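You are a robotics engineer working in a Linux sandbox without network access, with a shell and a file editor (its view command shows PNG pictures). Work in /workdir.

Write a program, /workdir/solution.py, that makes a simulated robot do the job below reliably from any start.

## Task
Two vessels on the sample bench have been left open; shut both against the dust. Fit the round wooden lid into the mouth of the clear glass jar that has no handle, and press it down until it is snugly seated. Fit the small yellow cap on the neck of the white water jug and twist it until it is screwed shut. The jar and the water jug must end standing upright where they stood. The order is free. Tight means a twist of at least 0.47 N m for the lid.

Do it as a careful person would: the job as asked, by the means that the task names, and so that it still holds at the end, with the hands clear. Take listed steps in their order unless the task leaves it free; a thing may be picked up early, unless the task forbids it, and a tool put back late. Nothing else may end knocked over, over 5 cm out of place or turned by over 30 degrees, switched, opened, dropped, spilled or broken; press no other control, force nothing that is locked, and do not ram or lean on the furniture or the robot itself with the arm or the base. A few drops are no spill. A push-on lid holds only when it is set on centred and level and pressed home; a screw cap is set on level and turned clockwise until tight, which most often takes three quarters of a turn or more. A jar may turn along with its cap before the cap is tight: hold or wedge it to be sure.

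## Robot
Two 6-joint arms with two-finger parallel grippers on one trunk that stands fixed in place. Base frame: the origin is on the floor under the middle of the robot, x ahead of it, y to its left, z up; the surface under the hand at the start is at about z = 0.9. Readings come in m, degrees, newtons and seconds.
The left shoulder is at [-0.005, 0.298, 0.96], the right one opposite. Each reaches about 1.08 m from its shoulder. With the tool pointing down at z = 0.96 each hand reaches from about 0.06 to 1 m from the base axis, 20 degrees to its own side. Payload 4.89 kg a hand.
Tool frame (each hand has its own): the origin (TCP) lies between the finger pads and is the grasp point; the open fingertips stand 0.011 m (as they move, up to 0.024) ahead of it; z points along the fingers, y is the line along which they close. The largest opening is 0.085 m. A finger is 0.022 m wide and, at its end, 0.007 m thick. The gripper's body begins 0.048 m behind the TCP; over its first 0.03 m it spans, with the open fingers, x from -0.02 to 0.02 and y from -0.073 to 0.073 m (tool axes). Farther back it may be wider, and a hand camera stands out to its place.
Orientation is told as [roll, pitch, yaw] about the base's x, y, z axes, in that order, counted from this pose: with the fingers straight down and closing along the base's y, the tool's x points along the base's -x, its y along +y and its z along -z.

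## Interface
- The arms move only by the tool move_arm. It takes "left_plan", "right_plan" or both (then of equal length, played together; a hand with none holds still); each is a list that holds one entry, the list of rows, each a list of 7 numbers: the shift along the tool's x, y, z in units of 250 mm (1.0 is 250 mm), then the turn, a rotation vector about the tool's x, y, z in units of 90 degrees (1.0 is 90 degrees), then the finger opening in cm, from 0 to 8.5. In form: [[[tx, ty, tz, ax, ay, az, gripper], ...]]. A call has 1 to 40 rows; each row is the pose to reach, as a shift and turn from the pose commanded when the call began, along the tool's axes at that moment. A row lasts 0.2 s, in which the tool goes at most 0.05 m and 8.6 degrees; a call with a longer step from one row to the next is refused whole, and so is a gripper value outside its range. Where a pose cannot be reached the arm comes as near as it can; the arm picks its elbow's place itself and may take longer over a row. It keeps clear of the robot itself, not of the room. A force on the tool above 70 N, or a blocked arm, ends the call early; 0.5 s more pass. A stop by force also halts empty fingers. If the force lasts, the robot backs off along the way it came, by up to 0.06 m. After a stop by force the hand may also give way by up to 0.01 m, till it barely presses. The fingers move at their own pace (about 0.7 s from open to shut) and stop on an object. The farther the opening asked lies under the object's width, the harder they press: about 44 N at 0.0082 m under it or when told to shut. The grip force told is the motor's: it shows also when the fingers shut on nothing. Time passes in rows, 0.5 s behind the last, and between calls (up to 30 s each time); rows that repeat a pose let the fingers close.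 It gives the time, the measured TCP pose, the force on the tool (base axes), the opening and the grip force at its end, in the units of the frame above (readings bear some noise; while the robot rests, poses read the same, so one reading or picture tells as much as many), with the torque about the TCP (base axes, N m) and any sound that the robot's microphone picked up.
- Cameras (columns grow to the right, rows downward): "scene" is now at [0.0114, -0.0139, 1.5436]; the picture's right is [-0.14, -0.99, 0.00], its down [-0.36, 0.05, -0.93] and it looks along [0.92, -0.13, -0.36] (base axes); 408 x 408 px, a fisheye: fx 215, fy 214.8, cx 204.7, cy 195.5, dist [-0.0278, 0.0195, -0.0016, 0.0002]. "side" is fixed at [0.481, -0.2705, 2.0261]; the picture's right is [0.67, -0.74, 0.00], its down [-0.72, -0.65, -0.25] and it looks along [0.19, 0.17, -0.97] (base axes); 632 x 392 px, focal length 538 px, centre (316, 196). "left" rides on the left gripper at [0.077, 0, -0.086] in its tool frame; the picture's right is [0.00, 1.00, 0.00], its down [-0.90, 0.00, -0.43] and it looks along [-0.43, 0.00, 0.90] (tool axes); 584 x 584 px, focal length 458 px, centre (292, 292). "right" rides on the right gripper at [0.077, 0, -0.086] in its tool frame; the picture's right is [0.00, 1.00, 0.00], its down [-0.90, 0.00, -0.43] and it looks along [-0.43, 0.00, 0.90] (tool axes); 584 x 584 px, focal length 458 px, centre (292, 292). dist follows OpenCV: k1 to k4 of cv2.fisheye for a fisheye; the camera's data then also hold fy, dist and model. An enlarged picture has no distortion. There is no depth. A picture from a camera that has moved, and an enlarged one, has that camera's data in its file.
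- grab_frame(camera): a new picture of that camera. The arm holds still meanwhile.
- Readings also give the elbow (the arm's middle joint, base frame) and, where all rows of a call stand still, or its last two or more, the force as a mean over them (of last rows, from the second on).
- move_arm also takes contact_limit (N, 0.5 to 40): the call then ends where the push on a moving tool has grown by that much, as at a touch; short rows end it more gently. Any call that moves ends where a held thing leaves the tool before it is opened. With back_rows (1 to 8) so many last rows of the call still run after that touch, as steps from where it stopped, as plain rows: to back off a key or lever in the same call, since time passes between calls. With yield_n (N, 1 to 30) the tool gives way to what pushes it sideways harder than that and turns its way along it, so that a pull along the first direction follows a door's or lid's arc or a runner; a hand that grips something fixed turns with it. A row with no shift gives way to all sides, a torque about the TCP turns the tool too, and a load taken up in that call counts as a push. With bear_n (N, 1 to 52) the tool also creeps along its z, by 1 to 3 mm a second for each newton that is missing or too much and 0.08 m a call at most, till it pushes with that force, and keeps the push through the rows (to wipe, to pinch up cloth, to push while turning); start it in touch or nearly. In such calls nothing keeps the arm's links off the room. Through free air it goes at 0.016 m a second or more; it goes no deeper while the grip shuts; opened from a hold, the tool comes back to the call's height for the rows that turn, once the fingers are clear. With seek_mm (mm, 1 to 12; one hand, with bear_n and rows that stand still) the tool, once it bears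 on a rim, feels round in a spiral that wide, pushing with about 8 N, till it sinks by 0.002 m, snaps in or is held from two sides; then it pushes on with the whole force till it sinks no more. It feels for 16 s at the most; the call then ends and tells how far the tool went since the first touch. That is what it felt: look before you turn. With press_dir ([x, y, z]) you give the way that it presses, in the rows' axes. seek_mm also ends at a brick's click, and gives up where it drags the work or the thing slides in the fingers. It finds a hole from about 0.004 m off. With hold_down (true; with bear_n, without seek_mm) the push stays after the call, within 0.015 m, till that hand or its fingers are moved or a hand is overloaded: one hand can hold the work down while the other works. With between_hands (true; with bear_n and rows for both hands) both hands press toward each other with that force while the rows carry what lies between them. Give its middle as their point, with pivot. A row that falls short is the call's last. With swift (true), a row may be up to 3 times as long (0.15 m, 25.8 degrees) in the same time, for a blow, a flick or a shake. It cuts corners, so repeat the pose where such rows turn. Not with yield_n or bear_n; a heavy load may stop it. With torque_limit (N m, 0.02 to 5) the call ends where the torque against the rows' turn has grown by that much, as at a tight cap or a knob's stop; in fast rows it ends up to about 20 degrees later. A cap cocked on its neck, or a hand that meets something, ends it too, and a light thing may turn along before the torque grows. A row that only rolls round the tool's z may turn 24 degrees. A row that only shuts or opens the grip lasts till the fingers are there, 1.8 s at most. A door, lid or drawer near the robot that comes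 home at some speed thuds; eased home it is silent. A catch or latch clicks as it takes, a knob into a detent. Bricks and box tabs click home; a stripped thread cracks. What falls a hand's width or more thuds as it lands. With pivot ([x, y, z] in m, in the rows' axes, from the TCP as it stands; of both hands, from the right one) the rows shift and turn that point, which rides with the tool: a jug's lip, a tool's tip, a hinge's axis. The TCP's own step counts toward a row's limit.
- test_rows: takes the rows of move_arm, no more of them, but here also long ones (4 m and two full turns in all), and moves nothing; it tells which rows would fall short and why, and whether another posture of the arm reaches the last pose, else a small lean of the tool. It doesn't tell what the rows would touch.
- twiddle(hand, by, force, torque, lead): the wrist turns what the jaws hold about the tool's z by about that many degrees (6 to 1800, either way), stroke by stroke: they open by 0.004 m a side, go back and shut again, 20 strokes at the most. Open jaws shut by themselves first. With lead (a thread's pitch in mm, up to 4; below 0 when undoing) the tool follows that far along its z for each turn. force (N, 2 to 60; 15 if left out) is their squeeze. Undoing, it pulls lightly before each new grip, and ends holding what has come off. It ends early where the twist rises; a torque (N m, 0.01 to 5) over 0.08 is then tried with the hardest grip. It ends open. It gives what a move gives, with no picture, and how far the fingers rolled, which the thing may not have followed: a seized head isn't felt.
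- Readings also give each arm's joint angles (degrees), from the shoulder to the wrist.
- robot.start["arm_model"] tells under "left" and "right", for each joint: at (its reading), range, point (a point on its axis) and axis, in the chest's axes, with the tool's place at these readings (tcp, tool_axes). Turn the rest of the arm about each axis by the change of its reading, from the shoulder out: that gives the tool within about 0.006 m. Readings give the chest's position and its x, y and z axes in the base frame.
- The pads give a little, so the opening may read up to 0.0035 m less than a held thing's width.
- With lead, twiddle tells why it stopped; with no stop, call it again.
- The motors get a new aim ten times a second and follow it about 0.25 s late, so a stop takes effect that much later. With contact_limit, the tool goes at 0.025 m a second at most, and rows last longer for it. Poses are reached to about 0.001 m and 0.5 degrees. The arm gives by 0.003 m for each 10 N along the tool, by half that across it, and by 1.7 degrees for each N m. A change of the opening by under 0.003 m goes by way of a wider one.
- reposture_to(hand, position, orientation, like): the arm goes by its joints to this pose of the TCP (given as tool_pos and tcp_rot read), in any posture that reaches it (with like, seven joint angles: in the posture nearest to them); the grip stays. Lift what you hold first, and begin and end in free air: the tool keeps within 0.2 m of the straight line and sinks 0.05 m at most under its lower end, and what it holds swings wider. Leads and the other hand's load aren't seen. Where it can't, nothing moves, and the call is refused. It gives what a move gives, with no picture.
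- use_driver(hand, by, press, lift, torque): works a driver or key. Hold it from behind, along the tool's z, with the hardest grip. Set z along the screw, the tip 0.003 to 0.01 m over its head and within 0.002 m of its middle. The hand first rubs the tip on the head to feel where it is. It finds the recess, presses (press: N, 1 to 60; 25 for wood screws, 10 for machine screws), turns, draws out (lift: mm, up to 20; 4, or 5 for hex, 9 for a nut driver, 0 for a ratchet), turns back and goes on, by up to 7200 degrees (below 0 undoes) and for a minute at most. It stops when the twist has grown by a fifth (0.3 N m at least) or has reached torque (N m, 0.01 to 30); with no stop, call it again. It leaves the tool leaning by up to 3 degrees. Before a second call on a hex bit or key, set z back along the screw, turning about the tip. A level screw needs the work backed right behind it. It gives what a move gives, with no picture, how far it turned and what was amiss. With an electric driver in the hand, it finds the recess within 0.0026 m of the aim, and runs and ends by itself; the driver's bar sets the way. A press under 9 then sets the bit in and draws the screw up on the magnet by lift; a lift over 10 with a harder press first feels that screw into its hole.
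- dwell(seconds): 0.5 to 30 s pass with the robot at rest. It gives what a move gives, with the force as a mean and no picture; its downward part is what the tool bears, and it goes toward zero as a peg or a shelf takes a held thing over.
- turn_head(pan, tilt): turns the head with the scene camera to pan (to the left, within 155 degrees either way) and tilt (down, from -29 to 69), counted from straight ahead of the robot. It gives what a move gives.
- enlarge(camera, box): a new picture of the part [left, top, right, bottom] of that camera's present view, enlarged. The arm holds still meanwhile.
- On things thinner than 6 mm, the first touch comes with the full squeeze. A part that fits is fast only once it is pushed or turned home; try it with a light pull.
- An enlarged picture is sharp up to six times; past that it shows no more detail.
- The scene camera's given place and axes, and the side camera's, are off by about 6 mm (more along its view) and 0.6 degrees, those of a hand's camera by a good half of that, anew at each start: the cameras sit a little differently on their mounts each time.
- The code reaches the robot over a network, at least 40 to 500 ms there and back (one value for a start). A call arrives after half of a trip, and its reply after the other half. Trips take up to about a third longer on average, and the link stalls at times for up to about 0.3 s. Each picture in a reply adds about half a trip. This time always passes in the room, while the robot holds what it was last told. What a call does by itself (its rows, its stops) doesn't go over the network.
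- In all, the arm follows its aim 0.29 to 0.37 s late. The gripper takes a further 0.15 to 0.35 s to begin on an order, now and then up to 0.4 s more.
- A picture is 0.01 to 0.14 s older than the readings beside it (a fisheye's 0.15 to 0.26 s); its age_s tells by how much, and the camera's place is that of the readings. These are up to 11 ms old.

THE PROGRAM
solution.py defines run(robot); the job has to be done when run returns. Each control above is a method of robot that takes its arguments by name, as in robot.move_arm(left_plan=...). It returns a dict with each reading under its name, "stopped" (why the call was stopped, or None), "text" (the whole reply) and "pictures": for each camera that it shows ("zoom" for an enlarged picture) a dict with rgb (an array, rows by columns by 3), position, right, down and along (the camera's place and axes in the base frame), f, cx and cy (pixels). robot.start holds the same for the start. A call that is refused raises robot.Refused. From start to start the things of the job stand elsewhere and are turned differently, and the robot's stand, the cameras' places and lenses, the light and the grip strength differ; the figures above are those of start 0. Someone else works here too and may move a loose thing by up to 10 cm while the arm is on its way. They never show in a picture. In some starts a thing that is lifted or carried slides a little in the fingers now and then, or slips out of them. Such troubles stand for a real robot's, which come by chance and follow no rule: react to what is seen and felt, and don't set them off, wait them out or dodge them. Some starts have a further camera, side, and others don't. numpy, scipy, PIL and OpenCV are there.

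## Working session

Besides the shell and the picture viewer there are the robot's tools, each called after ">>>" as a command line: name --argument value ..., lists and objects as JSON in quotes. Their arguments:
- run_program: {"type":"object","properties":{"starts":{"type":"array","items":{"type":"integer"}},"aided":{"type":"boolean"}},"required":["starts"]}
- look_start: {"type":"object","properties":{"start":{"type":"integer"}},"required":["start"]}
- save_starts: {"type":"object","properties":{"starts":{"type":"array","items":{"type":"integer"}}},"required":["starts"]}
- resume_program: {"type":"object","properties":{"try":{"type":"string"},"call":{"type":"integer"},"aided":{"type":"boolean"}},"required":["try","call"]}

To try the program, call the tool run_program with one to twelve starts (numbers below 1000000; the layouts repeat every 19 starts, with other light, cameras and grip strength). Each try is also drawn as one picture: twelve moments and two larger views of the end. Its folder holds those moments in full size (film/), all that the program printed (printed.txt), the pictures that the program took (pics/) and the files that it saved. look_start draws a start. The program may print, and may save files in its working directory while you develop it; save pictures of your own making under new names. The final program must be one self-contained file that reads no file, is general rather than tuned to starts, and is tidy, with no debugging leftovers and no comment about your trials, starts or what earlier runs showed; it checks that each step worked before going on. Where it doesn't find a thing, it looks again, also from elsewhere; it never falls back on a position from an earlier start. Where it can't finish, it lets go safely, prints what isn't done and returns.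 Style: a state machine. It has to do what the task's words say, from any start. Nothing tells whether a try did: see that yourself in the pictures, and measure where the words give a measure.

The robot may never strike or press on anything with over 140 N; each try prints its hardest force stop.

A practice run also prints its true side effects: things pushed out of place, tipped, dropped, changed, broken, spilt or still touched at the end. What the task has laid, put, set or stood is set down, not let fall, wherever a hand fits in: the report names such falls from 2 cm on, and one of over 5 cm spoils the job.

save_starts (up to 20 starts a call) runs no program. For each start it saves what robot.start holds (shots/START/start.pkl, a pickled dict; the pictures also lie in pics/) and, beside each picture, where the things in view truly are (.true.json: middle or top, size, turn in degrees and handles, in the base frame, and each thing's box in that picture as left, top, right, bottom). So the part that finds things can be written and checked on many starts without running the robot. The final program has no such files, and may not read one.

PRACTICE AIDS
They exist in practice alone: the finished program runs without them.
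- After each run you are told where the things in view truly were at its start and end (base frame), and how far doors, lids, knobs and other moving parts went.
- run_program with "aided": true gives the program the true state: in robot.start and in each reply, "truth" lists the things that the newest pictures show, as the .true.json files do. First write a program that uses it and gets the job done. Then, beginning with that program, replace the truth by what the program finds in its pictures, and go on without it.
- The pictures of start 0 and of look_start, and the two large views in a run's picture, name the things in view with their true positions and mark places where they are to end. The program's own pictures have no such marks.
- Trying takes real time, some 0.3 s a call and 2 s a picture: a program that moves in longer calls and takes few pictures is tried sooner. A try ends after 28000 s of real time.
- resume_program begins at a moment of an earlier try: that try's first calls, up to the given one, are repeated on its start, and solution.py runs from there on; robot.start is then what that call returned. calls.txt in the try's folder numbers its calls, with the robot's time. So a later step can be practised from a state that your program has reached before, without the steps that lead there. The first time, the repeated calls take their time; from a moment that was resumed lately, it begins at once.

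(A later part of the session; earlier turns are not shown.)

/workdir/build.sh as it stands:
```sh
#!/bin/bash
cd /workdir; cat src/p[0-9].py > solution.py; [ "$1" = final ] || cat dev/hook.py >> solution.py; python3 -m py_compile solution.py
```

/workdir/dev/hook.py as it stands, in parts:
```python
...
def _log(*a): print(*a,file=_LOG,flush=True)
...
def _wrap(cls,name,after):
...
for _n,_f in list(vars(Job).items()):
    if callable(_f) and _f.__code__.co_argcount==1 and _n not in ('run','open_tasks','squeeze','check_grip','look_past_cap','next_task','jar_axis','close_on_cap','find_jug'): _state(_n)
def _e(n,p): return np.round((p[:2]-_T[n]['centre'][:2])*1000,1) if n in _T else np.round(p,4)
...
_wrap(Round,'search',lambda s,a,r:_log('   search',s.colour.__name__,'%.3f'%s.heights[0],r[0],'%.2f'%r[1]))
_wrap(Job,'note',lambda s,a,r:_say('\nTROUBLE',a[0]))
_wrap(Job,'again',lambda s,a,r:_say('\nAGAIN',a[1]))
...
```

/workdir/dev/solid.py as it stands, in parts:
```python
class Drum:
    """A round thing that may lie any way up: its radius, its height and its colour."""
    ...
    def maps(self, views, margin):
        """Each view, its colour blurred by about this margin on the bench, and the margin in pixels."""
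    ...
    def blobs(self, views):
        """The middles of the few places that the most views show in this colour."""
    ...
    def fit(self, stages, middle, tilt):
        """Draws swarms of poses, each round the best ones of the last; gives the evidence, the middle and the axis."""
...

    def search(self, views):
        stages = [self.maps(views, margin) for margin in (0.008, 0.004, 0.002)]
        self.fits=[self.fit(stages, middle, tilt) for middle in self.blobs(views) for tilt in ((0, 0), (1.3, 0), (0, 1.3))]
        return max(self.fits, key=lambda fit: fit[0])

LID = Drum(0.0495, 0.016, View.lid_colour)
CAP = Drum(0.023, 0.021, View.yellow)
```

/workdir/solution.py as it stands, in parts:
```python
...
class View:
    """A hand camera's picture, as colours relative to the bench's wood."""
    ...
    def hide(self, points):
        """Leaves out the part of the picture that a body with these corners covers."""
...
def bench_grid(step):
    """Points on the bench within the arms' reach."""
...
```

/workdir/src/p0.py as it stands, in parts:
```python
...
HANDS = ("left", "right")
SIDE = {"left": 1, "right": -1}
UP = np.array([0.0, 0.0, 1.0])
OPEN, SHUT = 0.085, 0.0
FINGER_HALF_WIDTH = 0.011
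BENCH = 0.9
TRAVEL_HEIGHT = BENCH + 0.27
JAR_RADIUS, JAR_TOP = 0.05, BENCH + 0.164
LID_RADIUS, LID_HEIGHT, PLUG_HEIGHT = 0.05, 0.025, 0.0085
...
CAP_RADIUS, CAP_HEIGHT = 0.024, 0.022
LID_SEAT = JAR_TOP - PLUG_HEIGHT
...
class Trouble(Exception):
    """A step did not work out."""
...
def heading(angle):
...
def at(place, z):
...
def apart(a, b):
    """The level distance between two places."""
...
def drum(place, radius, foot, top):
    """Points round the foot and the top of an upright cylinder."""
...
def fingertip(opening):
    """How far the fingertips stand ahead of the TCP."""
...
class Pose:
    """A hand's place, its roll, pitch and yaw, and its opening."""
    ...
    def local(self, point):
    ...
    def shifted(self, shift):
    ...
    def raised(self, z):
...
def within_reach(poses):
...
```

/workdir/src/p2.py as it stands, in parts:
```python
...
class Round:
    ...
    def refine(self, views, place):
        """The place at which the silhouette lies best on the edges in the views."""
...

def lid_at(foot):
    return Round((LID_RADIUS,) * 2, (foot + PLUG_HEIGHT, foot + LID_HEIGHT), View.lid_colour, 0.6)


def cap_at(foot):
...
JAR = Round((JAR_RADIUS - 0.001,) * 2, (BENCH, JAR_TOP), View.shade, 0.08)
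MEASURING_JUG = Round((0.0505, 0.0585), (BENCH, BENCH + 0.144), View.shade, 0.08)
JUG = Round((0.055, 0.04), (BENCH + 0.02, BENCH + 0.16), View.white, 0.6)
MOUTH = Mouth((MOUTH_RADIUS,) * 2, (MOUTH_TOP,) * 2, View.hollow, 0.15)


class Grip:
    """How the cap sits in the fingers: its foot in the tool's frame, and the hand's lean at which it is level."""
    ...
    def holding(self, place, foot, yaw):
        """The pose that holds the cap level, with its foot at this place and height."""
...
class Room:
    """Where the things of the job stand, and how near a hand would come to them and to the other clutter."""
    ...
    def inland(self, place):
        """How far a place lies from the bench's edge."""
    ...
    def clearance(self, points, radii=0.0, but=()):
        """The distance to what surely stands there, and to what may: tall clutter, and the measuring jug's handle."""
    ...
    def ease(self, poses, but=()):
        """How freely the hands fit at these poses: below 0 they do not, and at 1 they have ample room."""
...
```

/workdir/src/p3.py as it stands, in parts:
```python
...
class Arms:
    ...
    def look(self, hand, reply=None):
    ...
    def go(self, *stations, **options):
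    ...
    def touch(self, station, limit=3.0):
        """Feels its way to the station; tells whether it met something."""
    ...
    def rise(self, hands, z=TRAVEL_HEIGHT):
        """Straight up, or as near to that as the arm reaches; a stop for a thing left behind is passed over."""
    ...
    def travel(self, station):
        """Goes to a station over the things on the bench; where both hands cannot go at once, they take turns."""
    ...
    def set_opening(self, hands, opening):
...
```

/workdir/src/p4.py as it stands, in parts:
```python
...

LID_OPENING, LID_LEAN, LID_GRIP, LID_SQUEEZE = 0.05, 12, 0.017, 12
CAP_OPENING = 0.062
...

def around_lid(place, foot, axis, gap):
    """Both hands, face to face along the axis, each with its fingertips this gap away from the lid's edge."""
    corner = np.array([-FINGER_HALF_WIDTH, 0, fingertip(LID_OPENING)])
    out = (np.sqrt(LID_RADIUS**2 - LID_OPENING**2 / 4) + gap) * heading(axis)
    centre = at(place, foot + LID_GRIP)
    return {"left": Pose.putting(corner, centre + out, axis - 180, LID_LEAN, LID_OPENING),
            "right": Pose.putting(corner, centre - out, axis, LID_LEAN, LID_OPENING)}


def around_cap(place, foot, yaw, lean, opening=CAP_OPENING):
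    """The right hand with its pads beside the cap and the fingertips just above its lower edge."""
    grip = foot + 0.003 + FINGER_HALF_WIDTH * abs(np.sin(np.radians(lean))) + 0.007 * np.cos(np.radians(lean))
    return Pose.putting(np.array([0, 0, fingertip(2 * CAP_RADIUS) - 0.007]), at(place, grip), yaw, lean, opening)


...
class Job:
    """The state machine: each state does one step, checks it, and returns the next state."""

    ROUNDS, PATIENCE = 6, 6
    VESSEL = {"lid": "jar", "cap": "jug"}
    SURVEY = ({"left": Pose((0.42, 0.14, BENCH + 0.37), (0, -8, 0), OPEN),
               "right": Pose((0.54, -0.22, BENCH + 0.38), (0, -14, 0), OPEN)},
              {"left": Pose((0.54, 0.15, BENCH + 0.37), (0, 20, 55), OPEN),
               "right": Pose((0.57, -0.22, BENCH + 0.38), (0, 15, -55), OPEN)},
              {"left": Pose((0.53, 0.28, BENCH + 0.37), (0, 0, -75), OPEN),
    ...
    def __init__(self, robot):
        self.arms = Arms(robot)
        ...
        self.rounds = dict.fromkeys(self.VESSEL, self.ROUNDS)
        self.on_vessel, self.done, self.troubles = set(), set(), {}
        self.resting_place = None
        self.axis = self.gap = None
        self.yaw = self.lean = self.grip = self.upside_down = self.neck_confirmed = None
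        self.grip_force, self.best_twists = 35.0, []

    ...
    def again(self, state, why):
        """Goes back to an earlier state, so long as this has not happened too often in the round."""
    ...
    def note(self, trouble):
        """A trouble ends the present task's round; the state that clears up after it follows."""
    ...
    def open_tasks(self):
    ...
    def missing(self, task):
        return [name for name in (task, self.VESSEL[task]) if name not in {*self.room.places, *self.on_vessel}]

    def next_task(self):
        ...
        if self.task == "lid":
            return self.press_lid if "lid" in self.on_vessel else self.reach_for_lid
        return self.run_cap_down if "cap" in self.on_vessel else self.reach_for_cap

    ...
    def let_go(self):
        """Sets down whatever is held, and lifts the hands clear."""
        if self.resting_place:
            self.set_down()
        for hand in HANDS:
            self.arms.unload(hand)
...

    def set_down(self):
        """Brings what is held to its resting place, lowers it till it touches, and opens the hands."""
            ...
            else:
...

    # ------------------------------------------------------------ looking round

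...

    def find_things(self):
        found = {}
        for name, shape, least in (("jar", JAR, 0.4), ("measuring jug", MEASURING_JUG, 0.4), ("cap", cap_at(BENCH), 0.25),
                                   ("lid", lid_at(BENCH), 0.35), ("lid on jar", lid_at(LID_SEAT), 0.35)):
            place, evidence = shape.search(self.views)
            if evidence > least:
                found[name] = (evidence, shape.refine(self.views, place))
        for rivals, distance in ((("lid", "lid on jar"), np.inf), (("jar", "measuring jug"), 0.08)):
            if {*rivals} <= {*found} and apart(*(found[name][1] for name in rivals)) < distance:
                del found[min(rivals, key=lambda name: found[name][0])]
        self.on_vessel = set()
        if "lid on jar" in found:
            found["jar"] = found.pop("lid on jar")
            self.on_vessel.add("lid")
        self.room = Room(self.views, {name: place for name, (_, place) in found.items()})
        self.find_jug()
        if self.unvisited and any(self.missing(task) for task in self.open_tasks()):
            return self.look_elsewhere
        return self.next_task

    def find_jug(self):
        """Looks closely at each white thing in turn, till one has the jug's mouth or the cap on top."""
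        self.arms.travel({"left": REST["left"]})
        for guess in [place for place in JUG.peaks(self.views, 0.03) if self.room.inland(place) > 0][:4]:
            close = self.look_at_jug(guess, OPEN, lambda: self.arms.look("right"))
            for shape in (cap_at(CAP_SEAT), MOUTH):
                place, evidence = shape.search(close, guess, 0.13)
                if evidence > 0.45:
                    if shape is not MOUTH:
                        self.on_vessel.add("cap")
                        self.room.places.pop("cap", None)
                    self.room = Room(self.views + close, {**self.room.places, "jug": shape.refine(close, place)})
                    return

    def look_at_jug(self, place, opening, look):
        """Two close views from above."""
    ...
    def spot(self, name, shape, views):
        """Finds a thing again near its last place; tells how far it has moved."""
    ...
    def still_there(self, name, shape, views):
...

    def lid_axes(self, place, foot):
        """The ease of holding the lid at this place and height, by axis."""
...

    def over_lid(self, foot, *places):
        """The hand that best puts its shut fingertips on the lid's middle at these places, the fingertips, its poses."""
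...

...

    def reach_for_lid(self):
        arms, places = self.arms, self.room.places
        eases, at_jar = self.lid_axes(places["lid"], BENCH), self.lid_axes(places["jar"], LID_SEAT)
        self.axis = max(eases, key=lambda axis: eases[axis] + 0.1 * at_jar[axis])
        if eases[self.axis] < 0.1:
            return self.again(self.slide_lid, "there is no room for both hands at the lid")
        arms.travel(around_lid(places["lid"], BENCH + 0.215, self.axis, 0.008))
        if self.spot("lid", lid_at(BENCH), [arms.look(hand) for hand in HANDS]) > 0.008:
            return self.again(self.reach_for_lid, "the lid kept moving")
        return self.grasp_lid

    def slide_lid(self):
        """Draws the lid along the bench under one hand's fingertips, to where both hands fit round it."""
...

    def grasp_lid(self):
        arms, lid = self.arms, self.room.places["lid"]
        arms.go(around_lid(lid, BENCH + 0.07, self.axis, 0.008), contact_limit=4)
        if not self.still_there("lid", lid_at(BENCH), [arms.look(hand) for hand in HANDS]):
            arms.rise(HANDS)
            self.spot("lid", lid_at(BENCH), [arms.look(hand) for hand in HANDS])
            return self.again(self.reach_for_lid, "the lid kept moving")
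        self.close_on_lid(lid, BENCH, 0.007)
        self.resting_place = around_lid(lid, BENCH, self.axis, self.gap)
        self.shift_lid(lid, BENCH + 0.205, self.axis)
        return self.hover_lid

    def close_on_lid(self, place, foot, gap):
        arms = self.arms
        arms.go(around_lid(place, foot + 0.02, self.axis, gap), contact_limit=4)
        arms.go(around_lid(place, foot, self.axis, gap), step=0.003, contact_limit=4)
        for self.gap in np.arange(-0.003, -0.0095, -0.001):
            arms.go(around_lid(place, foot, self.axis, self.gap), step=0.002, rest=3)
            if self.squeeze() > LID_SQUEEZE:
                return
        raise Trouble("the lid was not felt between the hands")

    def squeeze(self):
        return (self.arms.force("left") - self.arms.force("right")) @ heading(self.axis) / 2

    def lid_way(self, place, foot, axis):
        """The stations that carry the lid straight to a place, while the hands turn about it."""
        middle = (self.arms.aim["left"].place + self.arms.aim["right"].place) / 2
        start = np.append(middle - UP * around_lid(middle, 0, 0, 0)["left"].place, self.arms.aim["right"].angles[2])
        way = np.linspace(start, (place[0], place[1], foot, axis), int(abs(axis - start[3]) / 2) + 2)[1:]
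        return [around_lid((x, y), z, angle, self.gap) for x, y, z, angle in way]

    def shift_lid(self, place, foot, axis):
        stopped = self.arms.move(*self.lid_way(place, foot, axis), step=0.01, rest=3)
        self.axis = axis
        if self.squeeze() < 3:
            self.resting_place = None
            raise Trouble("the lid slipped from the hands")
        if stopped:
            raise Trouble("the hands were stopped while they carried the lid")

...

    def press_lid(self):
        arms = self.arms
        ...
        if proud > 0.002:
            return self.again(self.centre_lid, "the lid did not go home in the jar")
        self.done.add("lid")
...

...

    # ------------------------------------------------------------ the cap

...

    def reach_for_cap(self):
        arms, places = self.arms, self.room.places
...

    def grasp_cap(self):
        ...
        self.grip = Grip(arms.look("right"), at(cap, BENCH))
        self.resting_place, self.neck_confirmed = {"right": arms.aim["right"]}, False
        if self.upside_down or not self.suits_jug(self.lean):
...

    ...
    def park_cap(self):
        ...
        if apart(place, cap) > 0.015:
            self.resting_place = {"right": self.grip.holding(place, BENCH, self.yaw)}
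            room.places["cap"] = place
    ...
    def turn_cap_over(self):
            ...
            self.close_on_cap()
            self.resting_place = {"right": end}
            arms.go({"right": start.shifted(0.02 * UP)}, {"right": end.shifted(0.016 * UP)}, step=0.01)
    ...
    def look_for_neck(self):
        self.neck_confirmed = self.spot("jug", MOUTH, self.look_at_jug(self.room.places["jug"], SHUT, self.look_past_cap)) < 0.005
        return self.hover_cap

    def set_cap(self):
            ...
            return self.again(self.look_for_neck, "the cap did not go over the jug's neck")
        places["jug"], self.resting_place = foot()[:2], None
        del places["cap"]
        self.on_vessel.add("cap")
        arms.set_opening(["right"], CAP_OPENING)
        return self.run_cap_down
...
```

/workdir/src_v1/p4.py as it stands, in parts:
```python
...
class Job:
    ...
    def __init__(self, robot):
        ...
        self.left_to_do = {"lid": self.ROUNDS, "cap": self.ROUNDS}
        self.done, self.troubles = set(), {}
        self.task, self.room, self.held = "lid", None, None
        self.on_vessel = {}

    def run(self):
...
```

```bash
cd /workdir; mkdir -p bak; cp -r src bak/src_v2; python3 - <<'E'
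import re
# ---- p2: Drum
s=open('src/p2.py').read()
d=open('dev/solid.py').read()
d=d[:d.index('    def search')]+'''    def search(self, views):
        stages = [self.maps(views, margin) for margin in (0.008, 0.004, 0.002)]
        starts = itertools.product(self.blobs(views), ((0, 0), (1.3, 0), (0, 1.3)))
        return max((self.fit(stages, middle, tilt) for middle, tilt in starts), key=lambda fit: fit[0])


'''
s=s.replace('def lid_at(foot):',d+'def lid_at(foot):')
s=s.replace('''View.hollow, 0.15)
''','''View.hollow, 0.15)
LID = Drum(LID_RADIUS - 0.0005, LID_HEIGHT - PLUG_HEIGHT, View.lid_colour)
CAP = Drum(CAP_RADIUS - 0.001, CAP_HEIGHT - 0.001, View.yellow)
''')
open('src/p2.py','w').write(s)

# ---- p3: Clasp
s=open('src/p3.py').read().rstrip('\n')+'''


def stance_at(place, z, axis, slope=0.0, roll=0.0):
    """Two hands face to face: the point between their fingertips, the heading and the slope of the line from the
    right hand to the left one, and their roll about that line."""
    return np.array([place[0], place[1], z, axis, slope, roll])


def lifted(stance, z=CARRY_HEIGHT):
    return stance_at(stance, z, *stance[3:])


def clasping(stance, opening, gap=0.008, skew=0.0):
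    """Both hands' poses at a stance, their fingertips this gap away from the lid's edge and this far out of line."""
    axis, slope, roll = stance[3:]
    corner = np.array([-FINGER_HALF_WIDTH, 0, fingertip(opening)])
    line = np.cos(np.radians(slope)) * heading(axis) + np.sin(np.radians(slope)) * UP
    out = (np.sqrt(LID_RADIUS**2 - opening**2 / 4) + gap) * line + skew * heading(axis + 90)
    poses = {}
    for hand, side in SIDE.items():
        tilt = Rotation.from_euler("yxy", (-Clasp.LEAN, -side * roll, side * slope), degrees=True)
        pose = Pose(stance[:3] + side * out, tilt.as_euler("xyz", degrees=True) + (0, 0, axis - 90 - 90 * side), opening)
        poses[hand] = pose.shifted(-pose.axes @ corner)
    return poses


class Clasp:
    """Holds the lid between both hands' fingertips with an even squeeze, and knows where to set it down."""

    LEAN, SQUEEZE = 12, 20

    def __init__(self, arms, stance, opening):
        """Lowers the hands from above to either side of the lid."""
        self.arms, self.stance, self.opening = arms, stance, opening
        self.gap, self.skew, self.rest = 0.007, 0.0, None
        arms.go(self.poses(lifted(stance, stance[2] + 0.02)), contact_limit=4)
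        arms.go(self.poses(stance), step=0.003, contact_limit=4)

    def poses(self, stance):
        return clasping(stance, self.opening, self.gap, self.skew)

    def push(self):
        """The squeeze along the line between the hands, and the shear across it."""
        force = (self.arms.force("left") - self.arms.force("right")) / 2
        return force @ heading(self.stance[3]), force @ heading(self.stance[3] + 90)

    def bears(self):
        return sum(self.arms.force(hand)[2] for hand in HANDS) > 3

    def close(self):
        self.gap = -0.003
        for _ in range(10):
            self.move(self.stance, step=0.002)
            squeeze, shear = self.push()
            if abs(squeeze - self.SQUEEZE) < 3 and abs(shear) < 1.5:
                return
        if squeeze < self.SQUEEZE / 2:
            raise Trouble("the lid was not felt between the hands")

    def move(self, stance, step=0.01):
        """Goes straight to a stance, and trims the hold for the next move; tells whether it was stopped."""
        way = np.linspace(self.stance, stance, int(abs(stance - self.stance)[3:] @ (0.5, 0.5, 0.25)) + 2)
        stopped = self.arms.move(*map(self.poses, way[1:]), step=step, turn=12, rest=3)
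        self.stance = min(np.linspace(self.stance, stance, 100), key=self.distance) if stopped else stance
        squeeze, shear = self.push()
        self.gap = max(self.gap + np.clip(0.00025 * (squeeze - self.SQUEEZE), -0.002, 0.002), -0.013)
        self.skew = np.clip(self.skew + 0.00015 * shear, -0.003, 0.003)
        return stopped

    def distance(self, stance):
        return sum(np.linalg.norm(pose.place - self.arms.pose(hand).place) for hand, pose in self.poses(stance).items())

    def carry(self, stance, step=0.01):
        stopped = self.move(stance, step)
        if self.push()[0] < 3:
            self.rest = None
            raise Trouble("the lid slipped from the hands")
        if stopped:
            raise Trouble("the hands were stopped while they carried the lid")

    def set_down(self):
        """Brings the lid to its resting place, and lowers it till it bears."""
        if apart(self.stance, self.rest) > 0.015:
            self.move(lifted(self.stance, max(self.stance[2], CARRY_HEIGHT)))
            self.move(lifted(self.rest))
        for z in self.rest[2] + np.arange(0.008, -0.011, -0.002):
            if self.move(lifted(self.rest, z)) or self.bears():
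                break

    def release(self):
        self.gap, self.rest = 0.008, None
        self.arms.move(self.poses(self.stance), step=0.003, rest=2)
'''
open('src/p3.py','w').write(s)

s=open('src/p0.py').read()
s=s.replace('TRAVEL_HEIGHT = BENCH + 0.27\n','TRAVEL_HEIGHT, CARRY_HEIGHT = BENCH + 0.27, BENCH + 0.222\n')
open('src/p0.py','w').write(s)

# ---- p4
s=open('src/p4.py').read()
def cut(a,b,new):
    global s
    i=s.index(a); j=s.index(b,i); s=s[:i]+new+s[j:]
s=s.replace('LID_OPENING, LID_LEAN, LID_GRIP, LID_SQUEEZE = 0.05, 12, 0.017, 12','LID_OPENING, LID_GRIP = 0.05, 0.017')
cut('def around_lid','def around_cap','''def flipping(place, axis, sense):
    """The stances that turn the lid over: rolled in the air to just past upright, then let down over its edge."""
    start = stance_at(place, BENCH + LID_GRIP, axis, 0, -45 * sense)
    way = [start, lifted(start, start[2] + 0.05), stance_at(place, start[2] + 0.05, axis, 0, 60 * sense)]
    for fallen in (15, 22, 30, 40, 50, 60, 70, 80, 90):
        up, over = heading(fallen)[:2]
        across = sense * LID_RADIUS * (heading(15)[1] - over) * heading(axis + 90)
        way.append(stance_at(at(place, 0) + across, BENCH + LID_RADIUS * up + 0.008 * over - 0.001, axis, 0,
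                             sense * (69 - 0.6 * fallen)))
    return way


''')
s=s.replace('ROUNDS, PATIENCE = 6, 6','ROUNDS, PATIENCE = 8, 6')
s=s.replace('''        self.on_vessel, self.done, self.troubles = set(), set(), {}
        self.resting_place = None
        self.axis = self.gap = None
''','''        self.done, self.troubles = set(), {}
        self.lid_height = self.lid_up = self.axis = self.clasp = None
        self.cap_on_jug, self.resting_place = False, None
''')
s=s.replace('''        return [name for name in (task, self.VESSEL[task]) if name not in {*self.room.places, *self.on_vessel}]''',
'''        return [name for name in (task, self.VESSEL[task]) if name not in self.room.places]''')
s=s.replace('''            return self.press_lid if "lid" in self.on_vessel else self.reach_for_lid
        return self.run_cap_down if "cap" in self.on_vessel else self.reach_for_cap''','''            return self.judge_lid
        return self.run_cap_down if self.cap_on_jug else self.reach_for_cap''')
s=s.replace('''        if self.resting_place:
            self.set_down()
        for hand''','''        clasp, self.clasp = self.clasp, None
        if clasp and clasp.rest is not None:
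            clasp.set_down()
        if clasp:
            clasp.release()
        if self.resting_place:
            self.set_cap_down()
        for hand''')
cut('    def set_down(self):','    # ------------------------------------------------------------ looking round','')
cut('    def find_things','    def find_jug','''    def find_things(self):
        found = {}
        for name, shape, least in (("jar", JAR, 0.4), ("measuring jug", MEASURING_JUG, 0.4), ("cap", cap_at(BENCH), 0.25)):
            place, evidence = shape.search(self.views)
            if evidence > least:
                found[name] = (evidence, shape.refine(self.views, place))
        lid = self.find_lid(self.views)
        if lid is not None:
            found["lid"] = (1.0, lid)
            if self.lid_height > JAR_TOP:
                found["jar"] = found["lid"]
        glasses = [name for name in ("jar", "measuring jug") if name in found]
        if len(glasses) == 2 and apart(*(found[name][1] for name in glasses)) < 0.08:
            del found[min(glasses, key=lambda name: found[name][0])]
        self.room = Room(self.views, {name: place for name, (_, place) in found.items()})
        self.find_jug()
        if self.unvisited and any(self.missing(task) for task in self.open_tasks()):
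            return self.look_elsewhere
        return self.next_task

    def find_lid(self, views):
        """Takes in how the lid lies, and gives its place if the views show it."""
        evidence, middle, up = LID.search(views)
        if evidence < 0.45:
            return None
        self.lid_height, self.lid_up = middle[2], up if middle[2] > BENCH + LID_GRIP + 0.004 else UP
        return middle[:2]

''')
s=s.replace('''                    if shape is not MOUTH:
                        self.on_vessel.add("cap")
                        self.room.places.pop("cap", None)
                    self.room = Room(self.views + close, {**self.room.places, "jug": shape.refine(close, place)})
                    return
''','''                    self.cap_on_jug = shape is not MOUTH
                    names = ("jug", "cap") if self.cap_on_jug else ("jug",)
                    places = {**self.room.places, **dict.fromkeys(names, shape.refine(close, place))}
                    self.room = Room(self.views + close, places)
                    return
''')
cut('    def lid_axes','    def over_lid','''    def judge_lid(self):
        """Chooses the next step by how the lid lies."""
        if self.lid_height < BENCH + LID_HEIGHT / 2:
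            return self.flip_lid
        if self.lid_height < BENCH + LID_GRIP + 0.004:
            return self.reach_for_lid
        if abs(self.lid_height - LID_SEAT - LID_GRIP) < 0.004 and self.lid_up[2] > np.cos(np.radians(8)):
            return self.press_lid
        return self.fetch_lid

    def clasp_ease(self, stance, opening):
        if not within_reach(clasping(lifted(stance, CARRY_HEIGHT + 0.01), opening)):
            return -1.0
        return self.room.ease(clasping(stance, opening), ["lid", "jar"] if stance[2] > JAR_TOP else ["lid"])

    def lid_axes(self, place, foot):
        """The ease of holding the lid level at this place and height, by axis."""
        return {axis: self.clasp_ease(stance_at(place, foot + LID_GRIP, axis), LID_OPENING) for axis in LID_AXES}

    def hands_over_lid(self, stance, opening):
        """Brings both hands over the lid and looks; tells whether it lies as it did."""
        before, up = at(self.room.places["lid"], self.lid_height), self.lid_up
        self.arms.travel(clasping(lifted(stance, max(CARRY_HEIGHT + 0.01, stance[2] + 0.08)), opening))
        place = self.find_lid([self.arms.look(hand) for hand in HANDS])
        if place is None:
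            raise Trouble("the lid was not seen near its place")
        self.room.places["lid"] = place
        return np.linalg.norm(at(place, self.lid_height) - before) < 0.005 and np.linalg.norm(self.lid_up - up) < 0.1

''')
s=s.replace('LID_OPENING, LID_GRIP = 0.05, 0.017','LID_OPENING, LID_GRIP, LID_AXES = 0.05, 0.017, np.arange(-10, 200, 2.5)')
cut('    def reach_for_lid','    def slide_lid','''    def reach_for_lid(self):
        places = self.room.places
        eases, at_jar = self.lid_axes(places["lid"], BENCH), self.lid_axes(places["jar"], LID_SEAT)
        self.axis = max(eases, key=lambda axis: eases[axis] + 0.1 * at_jar[axis])
        if eases[self.axis] < 0.1:
            return self.again(self.slide_lid, "there is no room for both hands at the lid")
        if not self.hands_over_lid(stance_at(places["lid"], BENCH + LID_GRIP, self.axis), LID_OPENING):
            return self.again(self.judge_lid, "the lid kept moving")
        return self.grasp_lid

''')
cut('    def grasp_lid','    def press_lid','''    def grasp_lid(self):
        arms, stance = self.arms, stance_at(self.room.places["lid"], BENCH + LID_GRIP, self.axis)
        arms.go(clasping(lifted(stance, stance[2] + 0.07), LID_OPENING), contact_limit=4)
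        if not self.still_there("lid", lid_at(BENCH), [arms.look(hand) for hand in HANDS]):
            self.hands_over_lid(stance, LID_OPENING)
            return self.again(self.judge_lid, "the lid kept moving")
        self.clasp = Clasp(arms, stance, LID_OPENING)
        self.clasp.close()
        self.clasp.rest = stance
        self.clasp.carry(lifted(stance))
        return self.hover_lid

    def hover_lid(self):
        arms, clasp, jar = self.arms, self.clasp, self.room.places["jar"]
        eases = self.lid_axes(jar, LID_SEAT)
        axis = max(eases, key=lambda axis: eases[axis] - abs(axis - clasp.stance[3]) / 300)
        if eases[axis] < 0:
            raise Trouble("there is no room for both hands at the jar")
        for z in (CARRY_HEIGHT, JAR_TOP + LID_GRIP + 0.012):
            clasp.carry(stance_at(self.room.places["jar"], z, axis))
            views = [arms.look(hand) for hand in HANDS]
            for view in views:
                view.hide(drum(clasp.stance, LID_RADIUS, z - LID_GRIP, z - LID_GRIP + LID_HEIGHT))
            if self.spot("jar", JAR, views) > 0.006:
                clasp.carry(lifted(clasp.stance))
                return self.again(self.hover_lid, "the jar kept moving")
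        return self.seat_lid

    def seat_lid(self):
        """Lowers the lid in small steps; wherever it bears on the rim, it is moved away from that side."""
        arms, clasp, jar = self.arms, self.clasp, self.room.places["jar"]
        foot, axis = JAR_TOP + 0.003, clasp.stance[3]
        clasp.carry(stance_at(jar, foot + LID_GRIP, axis))
        aim = 2 * jar - np.mean([arms.pose(hand).place[:2] for hand in HANDS], axis=0)
        for _ in range(20):
            foot -= 0.0015
            clasp.carry(stance_at(aim, foot + LID_GRIP, axis))
            if clasp.bears():
                if foot < LID_SEAT + 0.0045:
                    return self.release_lid
                torque = sum(arms.torque(hand, arms.pose(hand).local(at(aim, foot))) for hand in HANDS)
                side = np.cross(UP, torque)[:2]
                foot += 0.003
                clasp.carry(stance_at(aim, foot + LID_GRIP, axis))
                aim = aim - 0.0015 * side / np.linalg.norm(side)
            if foot < LID_SEAT - 0.006 or apart(aim, jar) > 0.012:
                break
        raise Trouble("the lid did not go into the jar's mouth")

    def release_lid(self):
        self.room.places["lid"], self.lid_height = self.clasp.stance[:2], LID_SEAT + LID_GRIP
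        self.clasp.release()
        self.clasp = None
        self.arms.rise(HANDS)
        return self.press_lid

''')
cut('''            return self.again(self.centre_lid''','    # ------------------------------------------------------------ the cap','''            return self.again(self.fetch_lid, "the lid did not go home in the jar")
        self.done.add("lid")
        return self.next_task

    def pinching(self, axis):
        """The stance that pinches the lid as it lies, and the hands' roll once they have brought it level."""
        up = self.lid_up
        slope = -np.degrees(np.arctan2(up @ heading(axis), max(up[2], 0.5)))
        roll = -np.degrees(np.arcsin(np.clip(up @ heading(axis + 90), -1, 1)))
        stance = stance_at(self.room.places["lid"], max(self.lid_height, BENCH + 0.012), axis, slope, np.clip(roll, -45, 45))
        return stance, stance[5] - roll

    def room_to_flip(self, place):
        """An axis and a sense in which the lid can be turned over at this place, if there are any."""
        if self.room.inland(place) < 0.1 or self.room.clearance(at(place, BENCH + 0.02)[None], LID_RADIUS, ["lid"])[0] < 0:
            return None
        for axis, sense in itertools.product((90, 75, 105, 60, 120, 45, 135), (1, -1)):
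            way = flipping(place, axis, sense)
            if (self.room.clearance(at(way[-1], BENCH + 0.02)[None], LID_RADIUS, ["lid"])[0] > 0.005
                    and all(self.clasp_ease(way[k], SHUT) > 0.3 for k in (0, 2, 3, 7, 11))):
                return axis, sense
        return None

    def fetch_lid(self):
        """Pinches a lid that lies askew or hemmed in, and lays it flat at the nearest roomy place."""
        stances = [self.pinching(axis)[0] for axis in LID_AXES]
        eases = {stance[3]: self.clasp_ease(stance, SHUT) - abs(stance[4]) / 40 - abs(stance[3] - 90) / 1000
                 for stance in stances if abs(stance[4]) < 8}
        axis = max(eases, key=eases.get)
        if self.clasp_ease(self.pinching(axis)[0], SHUT) < 0:
            raise Trouble("there is no room for both hands at the lid")
        if not self.hands_over_lid(self.pinching(axis)[0], SHUT):
            return self.again(self.judge_lid, "the lid kept moving")
        stance, roll = self.pinching(axis)
        places = sorted(bench_grid(0.025).reshape(-1, 3), key=lambda place: apart(place, stance))
        place = next(filter(self.room_to_flip, places), None)
        if place is None:
            raise Trouble("there is no clear place for the lid")
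        self.clasp = Clasp(self.arms, stance, SHUT)
        self.clasp.close()
        self.clasp.rest = stance_at(place, BENCH + LID_GRIP, self.room_to_flip(place)[0], 0, roll)
        self.clasp.carry(lifted(stance, max(CARRY_HEIGHT, stance[2] + 0.045)))
        self.clasp.carry(stance_at(stance, self.clasp.stance[2], axis, 0, roll))
        return self.note("the lid lay askew")

    def flip_lid(self):
        room = self.room_to_flip(self.room.places["lid"])
        if not room:
            return self.fetch_lid
        if not self.hands_over_lid(flipping(self.room.places["lid"], *room)[0], SHUT):
            return self.again(self.judge_lid, "the lid kept moving")
        start, *way = flipping(self.room.places["lid"], *room)
        self.clasp = Clasp(self.arms, start, SHUT)
        self.clasp.close()
        self.clasp.rest = start
        for stance in way:
            self.clasp.carry(stance, step=0.004)
        self.clasp.rest = None
        return self.note("the lid lay upside down")

''')
s=s.replace('''        places["jug"], self.resting_place = foot()[:2], None
        del places["cap"]
        self.on_vessel.add("cap")
''','''        places["jug"] = places["cap"] = foot()[:2]
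        self.cap_on_jug, self.resting_place = True, None
''')
s=s.replace('self.set_down()','self.set_cap_down()')
s=s.replace('self.resting_place, self.neck_confirmed = {"right": arms.aim["right"]}, False','self.resting_place, self.neck_confirmed = arms.aim["right"], False')
s=s.replace('self.resting_place = {"right": self.grip.holding(place, BENCH, self.yaw)}','self.resting_place = self.grip.holding(place, BENCH, self.yaw)')
s=s.replace('self.resting_place = {"right": end}','self.resting_place = end')
s=s.replace('''    def reach_for_cap(self):''','''    def set_cap_down(self):
        """Brings the cap to its resting place, lowers it till it touches, and opens the hand."""
        arms, pose, self.resting_place = self.arms, self.resting_place, None
        if apart(arms.aim["right"].place, pose.place) > 0.015:
            height = max(TRAVEL_HEIGHT - 0.025, arms.aim["right"].place[2])
            arms.move({"right": arms.aim["right"].raised(height)}, {"right": pose.raised(height)}, step=0.02)
        if not arms.move({"right": pose.shifted(0.012 * UP)}, contact_limit=6):
            arms.touch({"right": pose.shifted(-0.004 * UP)})
        arms.set_opening(["right"], CAP_OPENING)

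    def reach_for_cap(self):''')
s=s.replace('''        self.neck_confirmed = self.spot("jug", MOUTH, self.look_at_jug(self.room.places["jug"], SHUT, self.look_past_cap)) < 0.005
''','''        views = self.look_at_jug(self.room.places["jug"], SHUT, self.look_past_cap)
        self.neck_confirmed = self.spot("jug", MOUTH, views) < 0.005
''')
open('src/p4.py','w').write(s)

s=open('dev/hook.py').read()
s=s.replace("'jar_axis',","'set_cap_down',")
s=s.replace("_wrap(Job,'note'","""_wrap(Drum,'search',lambda s,a,r:_log('   drum',s.colour.__name__,'%.2f'%r[0],r[1],'tilt %.1f dir %.0f'%(np.degrees(np.arccos(min(r[2][2],1))),np.degrees(np.arctan2(r[2][1],r[2][0])))))
_wrap(Clasp,'move',lambda s,a,r:_log('   clasp',s.stance,'sq %.1f sh %.1f'%s.push(),'gap %.1f skew %.1f'%(s.gap*1000,s.skew*1000)))
_wrap(Job,'note'""")
open('dev/hook.py','w').write(s)
E
grep -n "on_vessel\|around_lid\|self.gap\|shift_lid" src/p4.py; ./build.sh; python3 -m pyflakes solution.py 2>/dev/null | head
```

```text
(no output)
```

>>> run_program --starts '[79,69]' --aided true

```text
start 79: the program ran to its end; ended at 276 s after 133 calls; force stops 0; side effects: none; picture: runs/042_start79/film.png
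truly, at the start (base frame, m): sample jar middle [0.51, 0.047, 0.982], turned 90.0 degrees; deionised water jug middle [0.521, -0.095, 0.999], turned -17.0 degrees; measuring jug middle [0.53, -0.343, 0.972], turned -70.0 degrees; lid middle [0.49, -0.2, 0.911], turned 90.0 degrees; lid middle [0.53, 0.16, 0.913], turned 90.0 degrees; sponge middle [0.49, 0.3, 0.916]; sample scale tare button middle [0.666, 0.31, 0.964], slid to -0.0 (shut 0.0, open 0.002); rubber stamp middle [0.73, 0.157, 0.939], turned -90.0 degrees
truly, at the end (base frame, m): sample jar middle [0.51, 0.047, 0.982], turned 90.0 degrees; deionised water jug middle [0.521, -0.096, 0.999], turned -17.0 degrees; measuring jug middle [0.53, -0.343, 0.972], turned -70.0 degrees; lid middle [0.521, -0.096, 1.091], turned -144.0 degrees; sponge middle [0.49, 0.3, 0.916]; lid middle [0.51, 0.047, 1.068], turned 90.0 degrees
truly, parts that move: sample scale tare button slides from 0 (shut) to 2 (open) mm: -0 at the start, -0 to -0 on the way, -0 at the end; left sample bench drawer slides from 0 (shut) to 415 (open) mm: 0 at the start, 0 to 0 on the way, 0 at the end; right sample bench drawer slides from 0 (shut) to 415 (open) mm: 0 at the start, 0 to 0 on the way, 0 at the end
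survey#0 find_things#9 judge_lid#18 reach_for_lid#18 grasp_lid#24 hover_lid#34 seat_lid#40 release_lid#50    #51 heard: snap
   #51 stopped in row 5 (left hand): the held thing left the tool; the commanded pose is now the measured one
press_lid#52 (top -0.4)
reach_for_cap#63 grasp_cap#66 hover_cap#73 set_cap#77 run_cap_down#80 tighten_cap#115 (top -1.8)
   #131 stopped in row 6 (right hand): the held thing left the tool; the commanded pose is now the measured one
retire#132 The jar is shut.
The jug is shut.
twists [0.0, -0.0, -0.12, -0.22, 0.33, 0.49, 0.61, 0.55] cpu 15

start 69: the program ran to its end; ended at 310 s after 140 calls; force stops 0; side effects: none; picture: runs/042_start69/film.png
truly, at the start (base frame, m): sample jar middle [0.482, -0.007, 0.982], turned 51.0 degrees; deionised water jug middle [0.667, -0.23, 0.999], turned -39.0 degrees; lid middle [0.48, 0.16, 0.913], turned 90.0 degrees; lid middle [0.44, -0.2, 0.911], turned 90.0 degrees; measuring jug middle [0.567, -0.42, 0.972], turned -70.0 degrees; sponge middle [0.44, 0.3, 0.916]
truly, at the end (base frame, m): sample jar middle [0.482, -0.007, 0.982], turned 51.0 degrees; deionised water jug middle [0.668, -0.231, 0.999], turned -41.0 degrees; sponge middle [0.44, 0.3, 0.916]; measuring jug middle [0.567, -0.42, 0.972], turned -70.0 degrees; lid middle [0.668, -0.231, 1.091], turned -172.0 degrees; sample scale tare button middle [0.616, 0.31, 0.964], slid to -0.0 (shut 0.0, open 0.002); lid middle [0.482, -0.007, 1.068], turned 89.0 degrees
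truly, parts that move: sample scale tare button slides from 0 (shut) to 2 (open) mm: -0 at the start, -0 to -0 on the way, -0 at the end; spray bottle trigger turns from 0 (shut) to 20 (open) degrees: -0 at the start, -0 to -0 on the way, -0 at the end; left sample bench drawer slides from 0 (shut) to 415 (open) mm: 0 at the start, 0 to 0 on the way, 0 at the end; right sample bench drawer slides from 0 (shut) to 415 (open) mm: 0 at the start, 0 to 0 on the way, 0 at the end
survey#0 find_things#9 judge_lid#14 reach_for_lid#14 grasp_lid#17 hover_lid#27 seat_lid#33 release_lid#42    #43 heard: snap
   #43 stopped in row 5 (left hand): the held thing left the tool; the commanded pose is now the measured one
press_lid#44 (top -0.4)
reach_for_cap#56 grasp_cap#59 hover_cap#66 set_cap#70 (seek)
run_cap_down#74 tighten_cap#109 (top -1.9)
   #123 stopped in row 6 (right hand): the held thing left the tool; the commanded pose is now the measured one

AGAIN its twist came to only 0.50 N m
tighten_cap#124 (top -1.9)
   #138 stopped in row 6 (right hand): the held thing left the tool; the commanded pose is now the measured one
retire#139 The jar is shut.
The jug is shut.
twists [0.48, -0.04, -0.02, -0.06, -0.04, 0.56, 0.6, 0.54] cpu 15
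```

```bash
cd /workdir; sed -n '/== grasp_lid/,/== reach_for_cap/p' runs/042_start79/log.txt | grep -v "search" | sed -E 's/ w0\.[0-9]+ g[0-9.-]+//g; s/, /,/g' | cut -c1-230 | grep -v "^  #[0-9]* t.* L .* R " ; sed -n '/== seat_lid/,/== press_lid/p' runs/042_start79/log.txt | grep "^  #" | tail -6 | sed -E 's/, /,/g' | cut -c1-260
```

```text
== grasp_lid #24
  #26 look left jar [0.51,0.047,0.982] y90.0 t0 jug [0.521,-0.095,0.999] y-17.0 t0 lid [0.53,0.16,0.913] y90.0 t0 cap [0.49,-0.2,0.911] y90.0 t0
  #27 look right jar [0.51,0.047,0.982] y90.0 t0 jug [0.521,-0.095,0.999] y-17.0 t0 lid [0.53,0.16,0.913] y90.0 t0 cap [0.49,-0.2,0.911] y90.0 t0
   clasp [ 0.53    0.1591  0.917  -5.      0.      0.    ] sq 6.3 sh 1.7 gap -5.0 skew 0.2
   clasp [ 0.53    0.1591  0.917  -5.      0.      0.    ] sq 10.7 sh 1.6 gap -7.0 skew 0.5
   clasp [ 0.53    0.1591  0.917  -5.      0.      0.    ] sq 15.6 sh 2.1 gap -8.1 skew 0.8
   clasp [ 0.53    0.1591  0.917  -5.      0.      0.    ] sq 17.7 sh -0.1 gap -8.7 skew 0.8
   clasp [ 0.53    0.1591  1.122  -5.      0.      0.    ] sq 19.4 sh 0.2 gap -8.8 skew 0.8
== hover_lid #34
   clasp [ 0.5099  0.0469  1.122  -5.      0.      0.    ] sq 23.4 sh 0.8 gap -8.0 skew 0.9
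  #36 look left jar [0.51,0.047,0.982] y90.0 t0 jug [0.521,-0.095,0.999] y-17.0 t0 lid [0.51,0.049,1.118] y91.0 t1 cap [0.49,-0.2,0.911] y90.0 t0
  #37 look right jar [0.51,0.047,0.982] y90.0 t0 jug [0.521,-0.095,0.999] y-17.0 t0 lid [0.51,0.049,1.118] y91.0 t1 cap [0.49,-0.2,0.911] y90.0 t0
   spot jar moved 1.2 err [ 1.1 -0.2]
   clasp [ 0.5111  0.0468  1.093  -5.      0.      0.    ] sq 19.8 sh -1.8 gap -8.0 skew 0.7
  #39 look left jar [0.51,0.047,0.982] y90.0 t0 jug [0.521,-0.095,0.999] y-17.0 t0 lid [0.511,0.048,1.088] y91.0 t1 cap [0.49,-0.2,0.911] y90.0 t0
  #40 look right jar [0.51,0.047,0.982] y90.0 t0 jug [0.521,-0.095,0.999] y-17.0 t0 lid [0.511,0.048,1.088] y91.0 t1 cap [0.49,-0.2,0.911] y90.0 t0
   spot jar moved 0.2 err [ 0.9 -0.1]
== seat_lid #40
   clasp [ 0.5109  0.0469  1.084  -5.      0.      0.    ] sq 20.0 sh -0.2 gap -8.0 skew 0.6
   clasp [ 0.5103  0.0454  1.0825 -5.      0.      0.    ] sq 18.8 sh -0.2 gap -8.3 skew 0.6
   clasp [ 0.5103  0.0454  1.081  -5.      0.      0.    ] sq 21.5 sh -1.0 gap -8.0 skew 0.5
   clasp [ 0.5103  0.0454  1.0795 -5.      0.      0.    ] sq 20.3 sh -0.2 gap -7.9 skew 0.4
   clasp [ 0.5103  0.0454  1.078  -5.      0.      0.    ] sq 20.0 sh -0.3 gap -7.9 skew 0.4
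   clasp [ 0.5103  0.0454  1.0765 -5.      0.      0.    ] sq 19.3 sh -0.7 gap -8.0 skew 0.3
   clasp [ 0.5103  0.0454  1.075  -5.      0.      0.    ] sq 21.6 sh 0.3 gap -7.6 skew 0.3
   clasp [ 0.5103  0.0454  1.0735 -5.      0.      0.    ] sq 19.8 sh 0.3 gap -7.7 skew 0.4
   clasp [ 0.5103  0.0454  1.072  -5.      0.      0.    ] sq 19.6 sh -1.6 gap -7.8 skew 0.2
   clasp [ 0.5103  0.0454  1.0705 -5.      0.      0.    ] sq 19.8 sh 0.3 gap -7.9 skew 0.2
== release_lid #50
   #51 heard: snap
   #51 stopped in row 5 (left hand): the held thing left the tool; the commanded pose is now the measured one
== press_lid #52
  #53 t109 R [0.3584,-0.3598,1.2368] [0.2,0.1,0.2] F[0.0,-0.6,0.4] T[0.02,-0.02,-0.03] 
  #54 t114 L [0.5108,0.0458,1.1697] [0.1,0.0,-39.7] F[-0.3,0.3,0.0] T[-0.02,-0.02,0.03] 
  #55 look left jar [0.51,0.047,0.982] y90.0 t0 jug [0.521,-0.095,0.999] y-17.0 t0 lid [0.51,0.047,1.068] y90.0 t0 cap [0.49,-0.2,0.911] y90.0 t0
   spot jar moved 0.7 err [ 0.2 -0.3]
  #56 t117 L [0.5103,0.0464,1.121] [0.0,0.0,-39.7] F[-0.3,-0.1,-0.3] T[-0.04,-0.05,-0.01] 
  #57 t120 L [0.5107,0.0467,1.1049] [0.0,0.0,-39.7] F[0.5,-0.3,0.4] T[0.02,-0.03,-0.03] ['stopped in row 14 (left hand): the force on the tool changed by as much as was asked; the commanded pose now l']
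(top -0.4)
  #58 t122 L [0.511,0.0464,1.1048] [0.2,0.0,-39.7] F[-2.2,3.2,15.1] T[0.16,0.13,0.0] 
  #59 t124 L [0.5107,0.0468,1.1047] [0.1,-0.4,-39.7] F[-1.5,0.4,37.2] T[0.11,0.21,0.03] 
  #60 t126 L [0.5106,0.047,1.1047] [0.2,-0.5,-39.7] F[0.8,-1.5,34.0] T[0.1,0.18,0.03] 
  #61 t128 L [0.5107,0.0469,1.1048] [0.2,-0.3,-39.7] F[2.4,-0.9,12.8] T[0.05,0.05,0.01] 
  #62 t130 L [0.5108,0.0468,1.106] [0.0,0.0,-39.7] F[-0.9,0.6,-0.3] T[0.03,0.0,0.03] 
  #63 t131 L [0.5096,0.0474,1.1694] [0.0,0.0,-39.7] F[-0.3,-0.9,0.0] T[0.01,0.02,-0.01] 
== reach_for_cap #63
  #47 t98 L [0.5666,0.0427,1.0959] [0.3,-10.6,175.2] F[21.8,-1.7,0.6] T[0.04,-0.35,0.1] w0.0519 g7.5 R [0.4551,0.0509,1.0924] [0.0,-11.0,-4.6] F[-21.3,1.5,-0.4] T[-0.08,0.36,-0.1] w0.0515 g7.1 
  #48 t100 L [0.5662,0.043,1.0931] [0.2,-10.7,175.1] F[19.6,-1.6,0.6] T[0.07,-0.31,0.07] w0.0519 g7.7 R [0.455,0.0517,1.0906] [0.0,-11.0,-4.7] F[-19.9,1.2,-0.7] T[-0.13,0.38,-0.08] w0.0515 g7.0 
  #49 t101 L [0.5661,0.0429,1.0927] [0.3,-10.7,175.2] F[19.1,-3.8,0.9] T[-0.17,-0.26,0.04] w0.0519 g7.0 R [0.4547,0.0514,1.0905] [0.0,-11.1,-4.6] F[-19.6,2.7,1.3] T[0.13,0.26,0.01] w0.0515 g7.9 
  #50 t103 L [0.5661,0.043,1.0925] [0.3,-10.7,175.1] F[18.9,-2.0,2.1] T[-0.12,-0.32,0.01] w0.0519 g7.1 R [0.4547,0.0518,1.0903] [0.0,-11.2,-4.7] F[-20.5,0.9,2.2] T[0.06,0.31,-0.02] w0.0515 g7.0 
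  #51 t104 L [0.5678,0.0427,1.0893] [0.1,-11.8,175.0] F[0.2,0.4,-0.2] T[-0.02,0.02,0.03] w0.0646 g0.0 R [0.4527,0.051,1.0892] [0.1,-12.0,-4.8] F[-0.6,0.7,0.3] T[-0.01,0.0,0.02] w0.065 g0.0 ['heard: snap','stopped in row 5 (left hand): the held thing left the t
  #52 t106 L [0.5668,0.0443,1.17] [0.1,-11.7,175.0] F[0.1,0.0,1.0] T[0.02,-0.04,-0.01] w0.0504 g0.0 R [0.4551,0.0522,1.1722] [0.1,-12.0,-4.8] F[0.2,0.6,0.6] T[-0.02,-0.02,0.01] w0.0498 g0.1 
```

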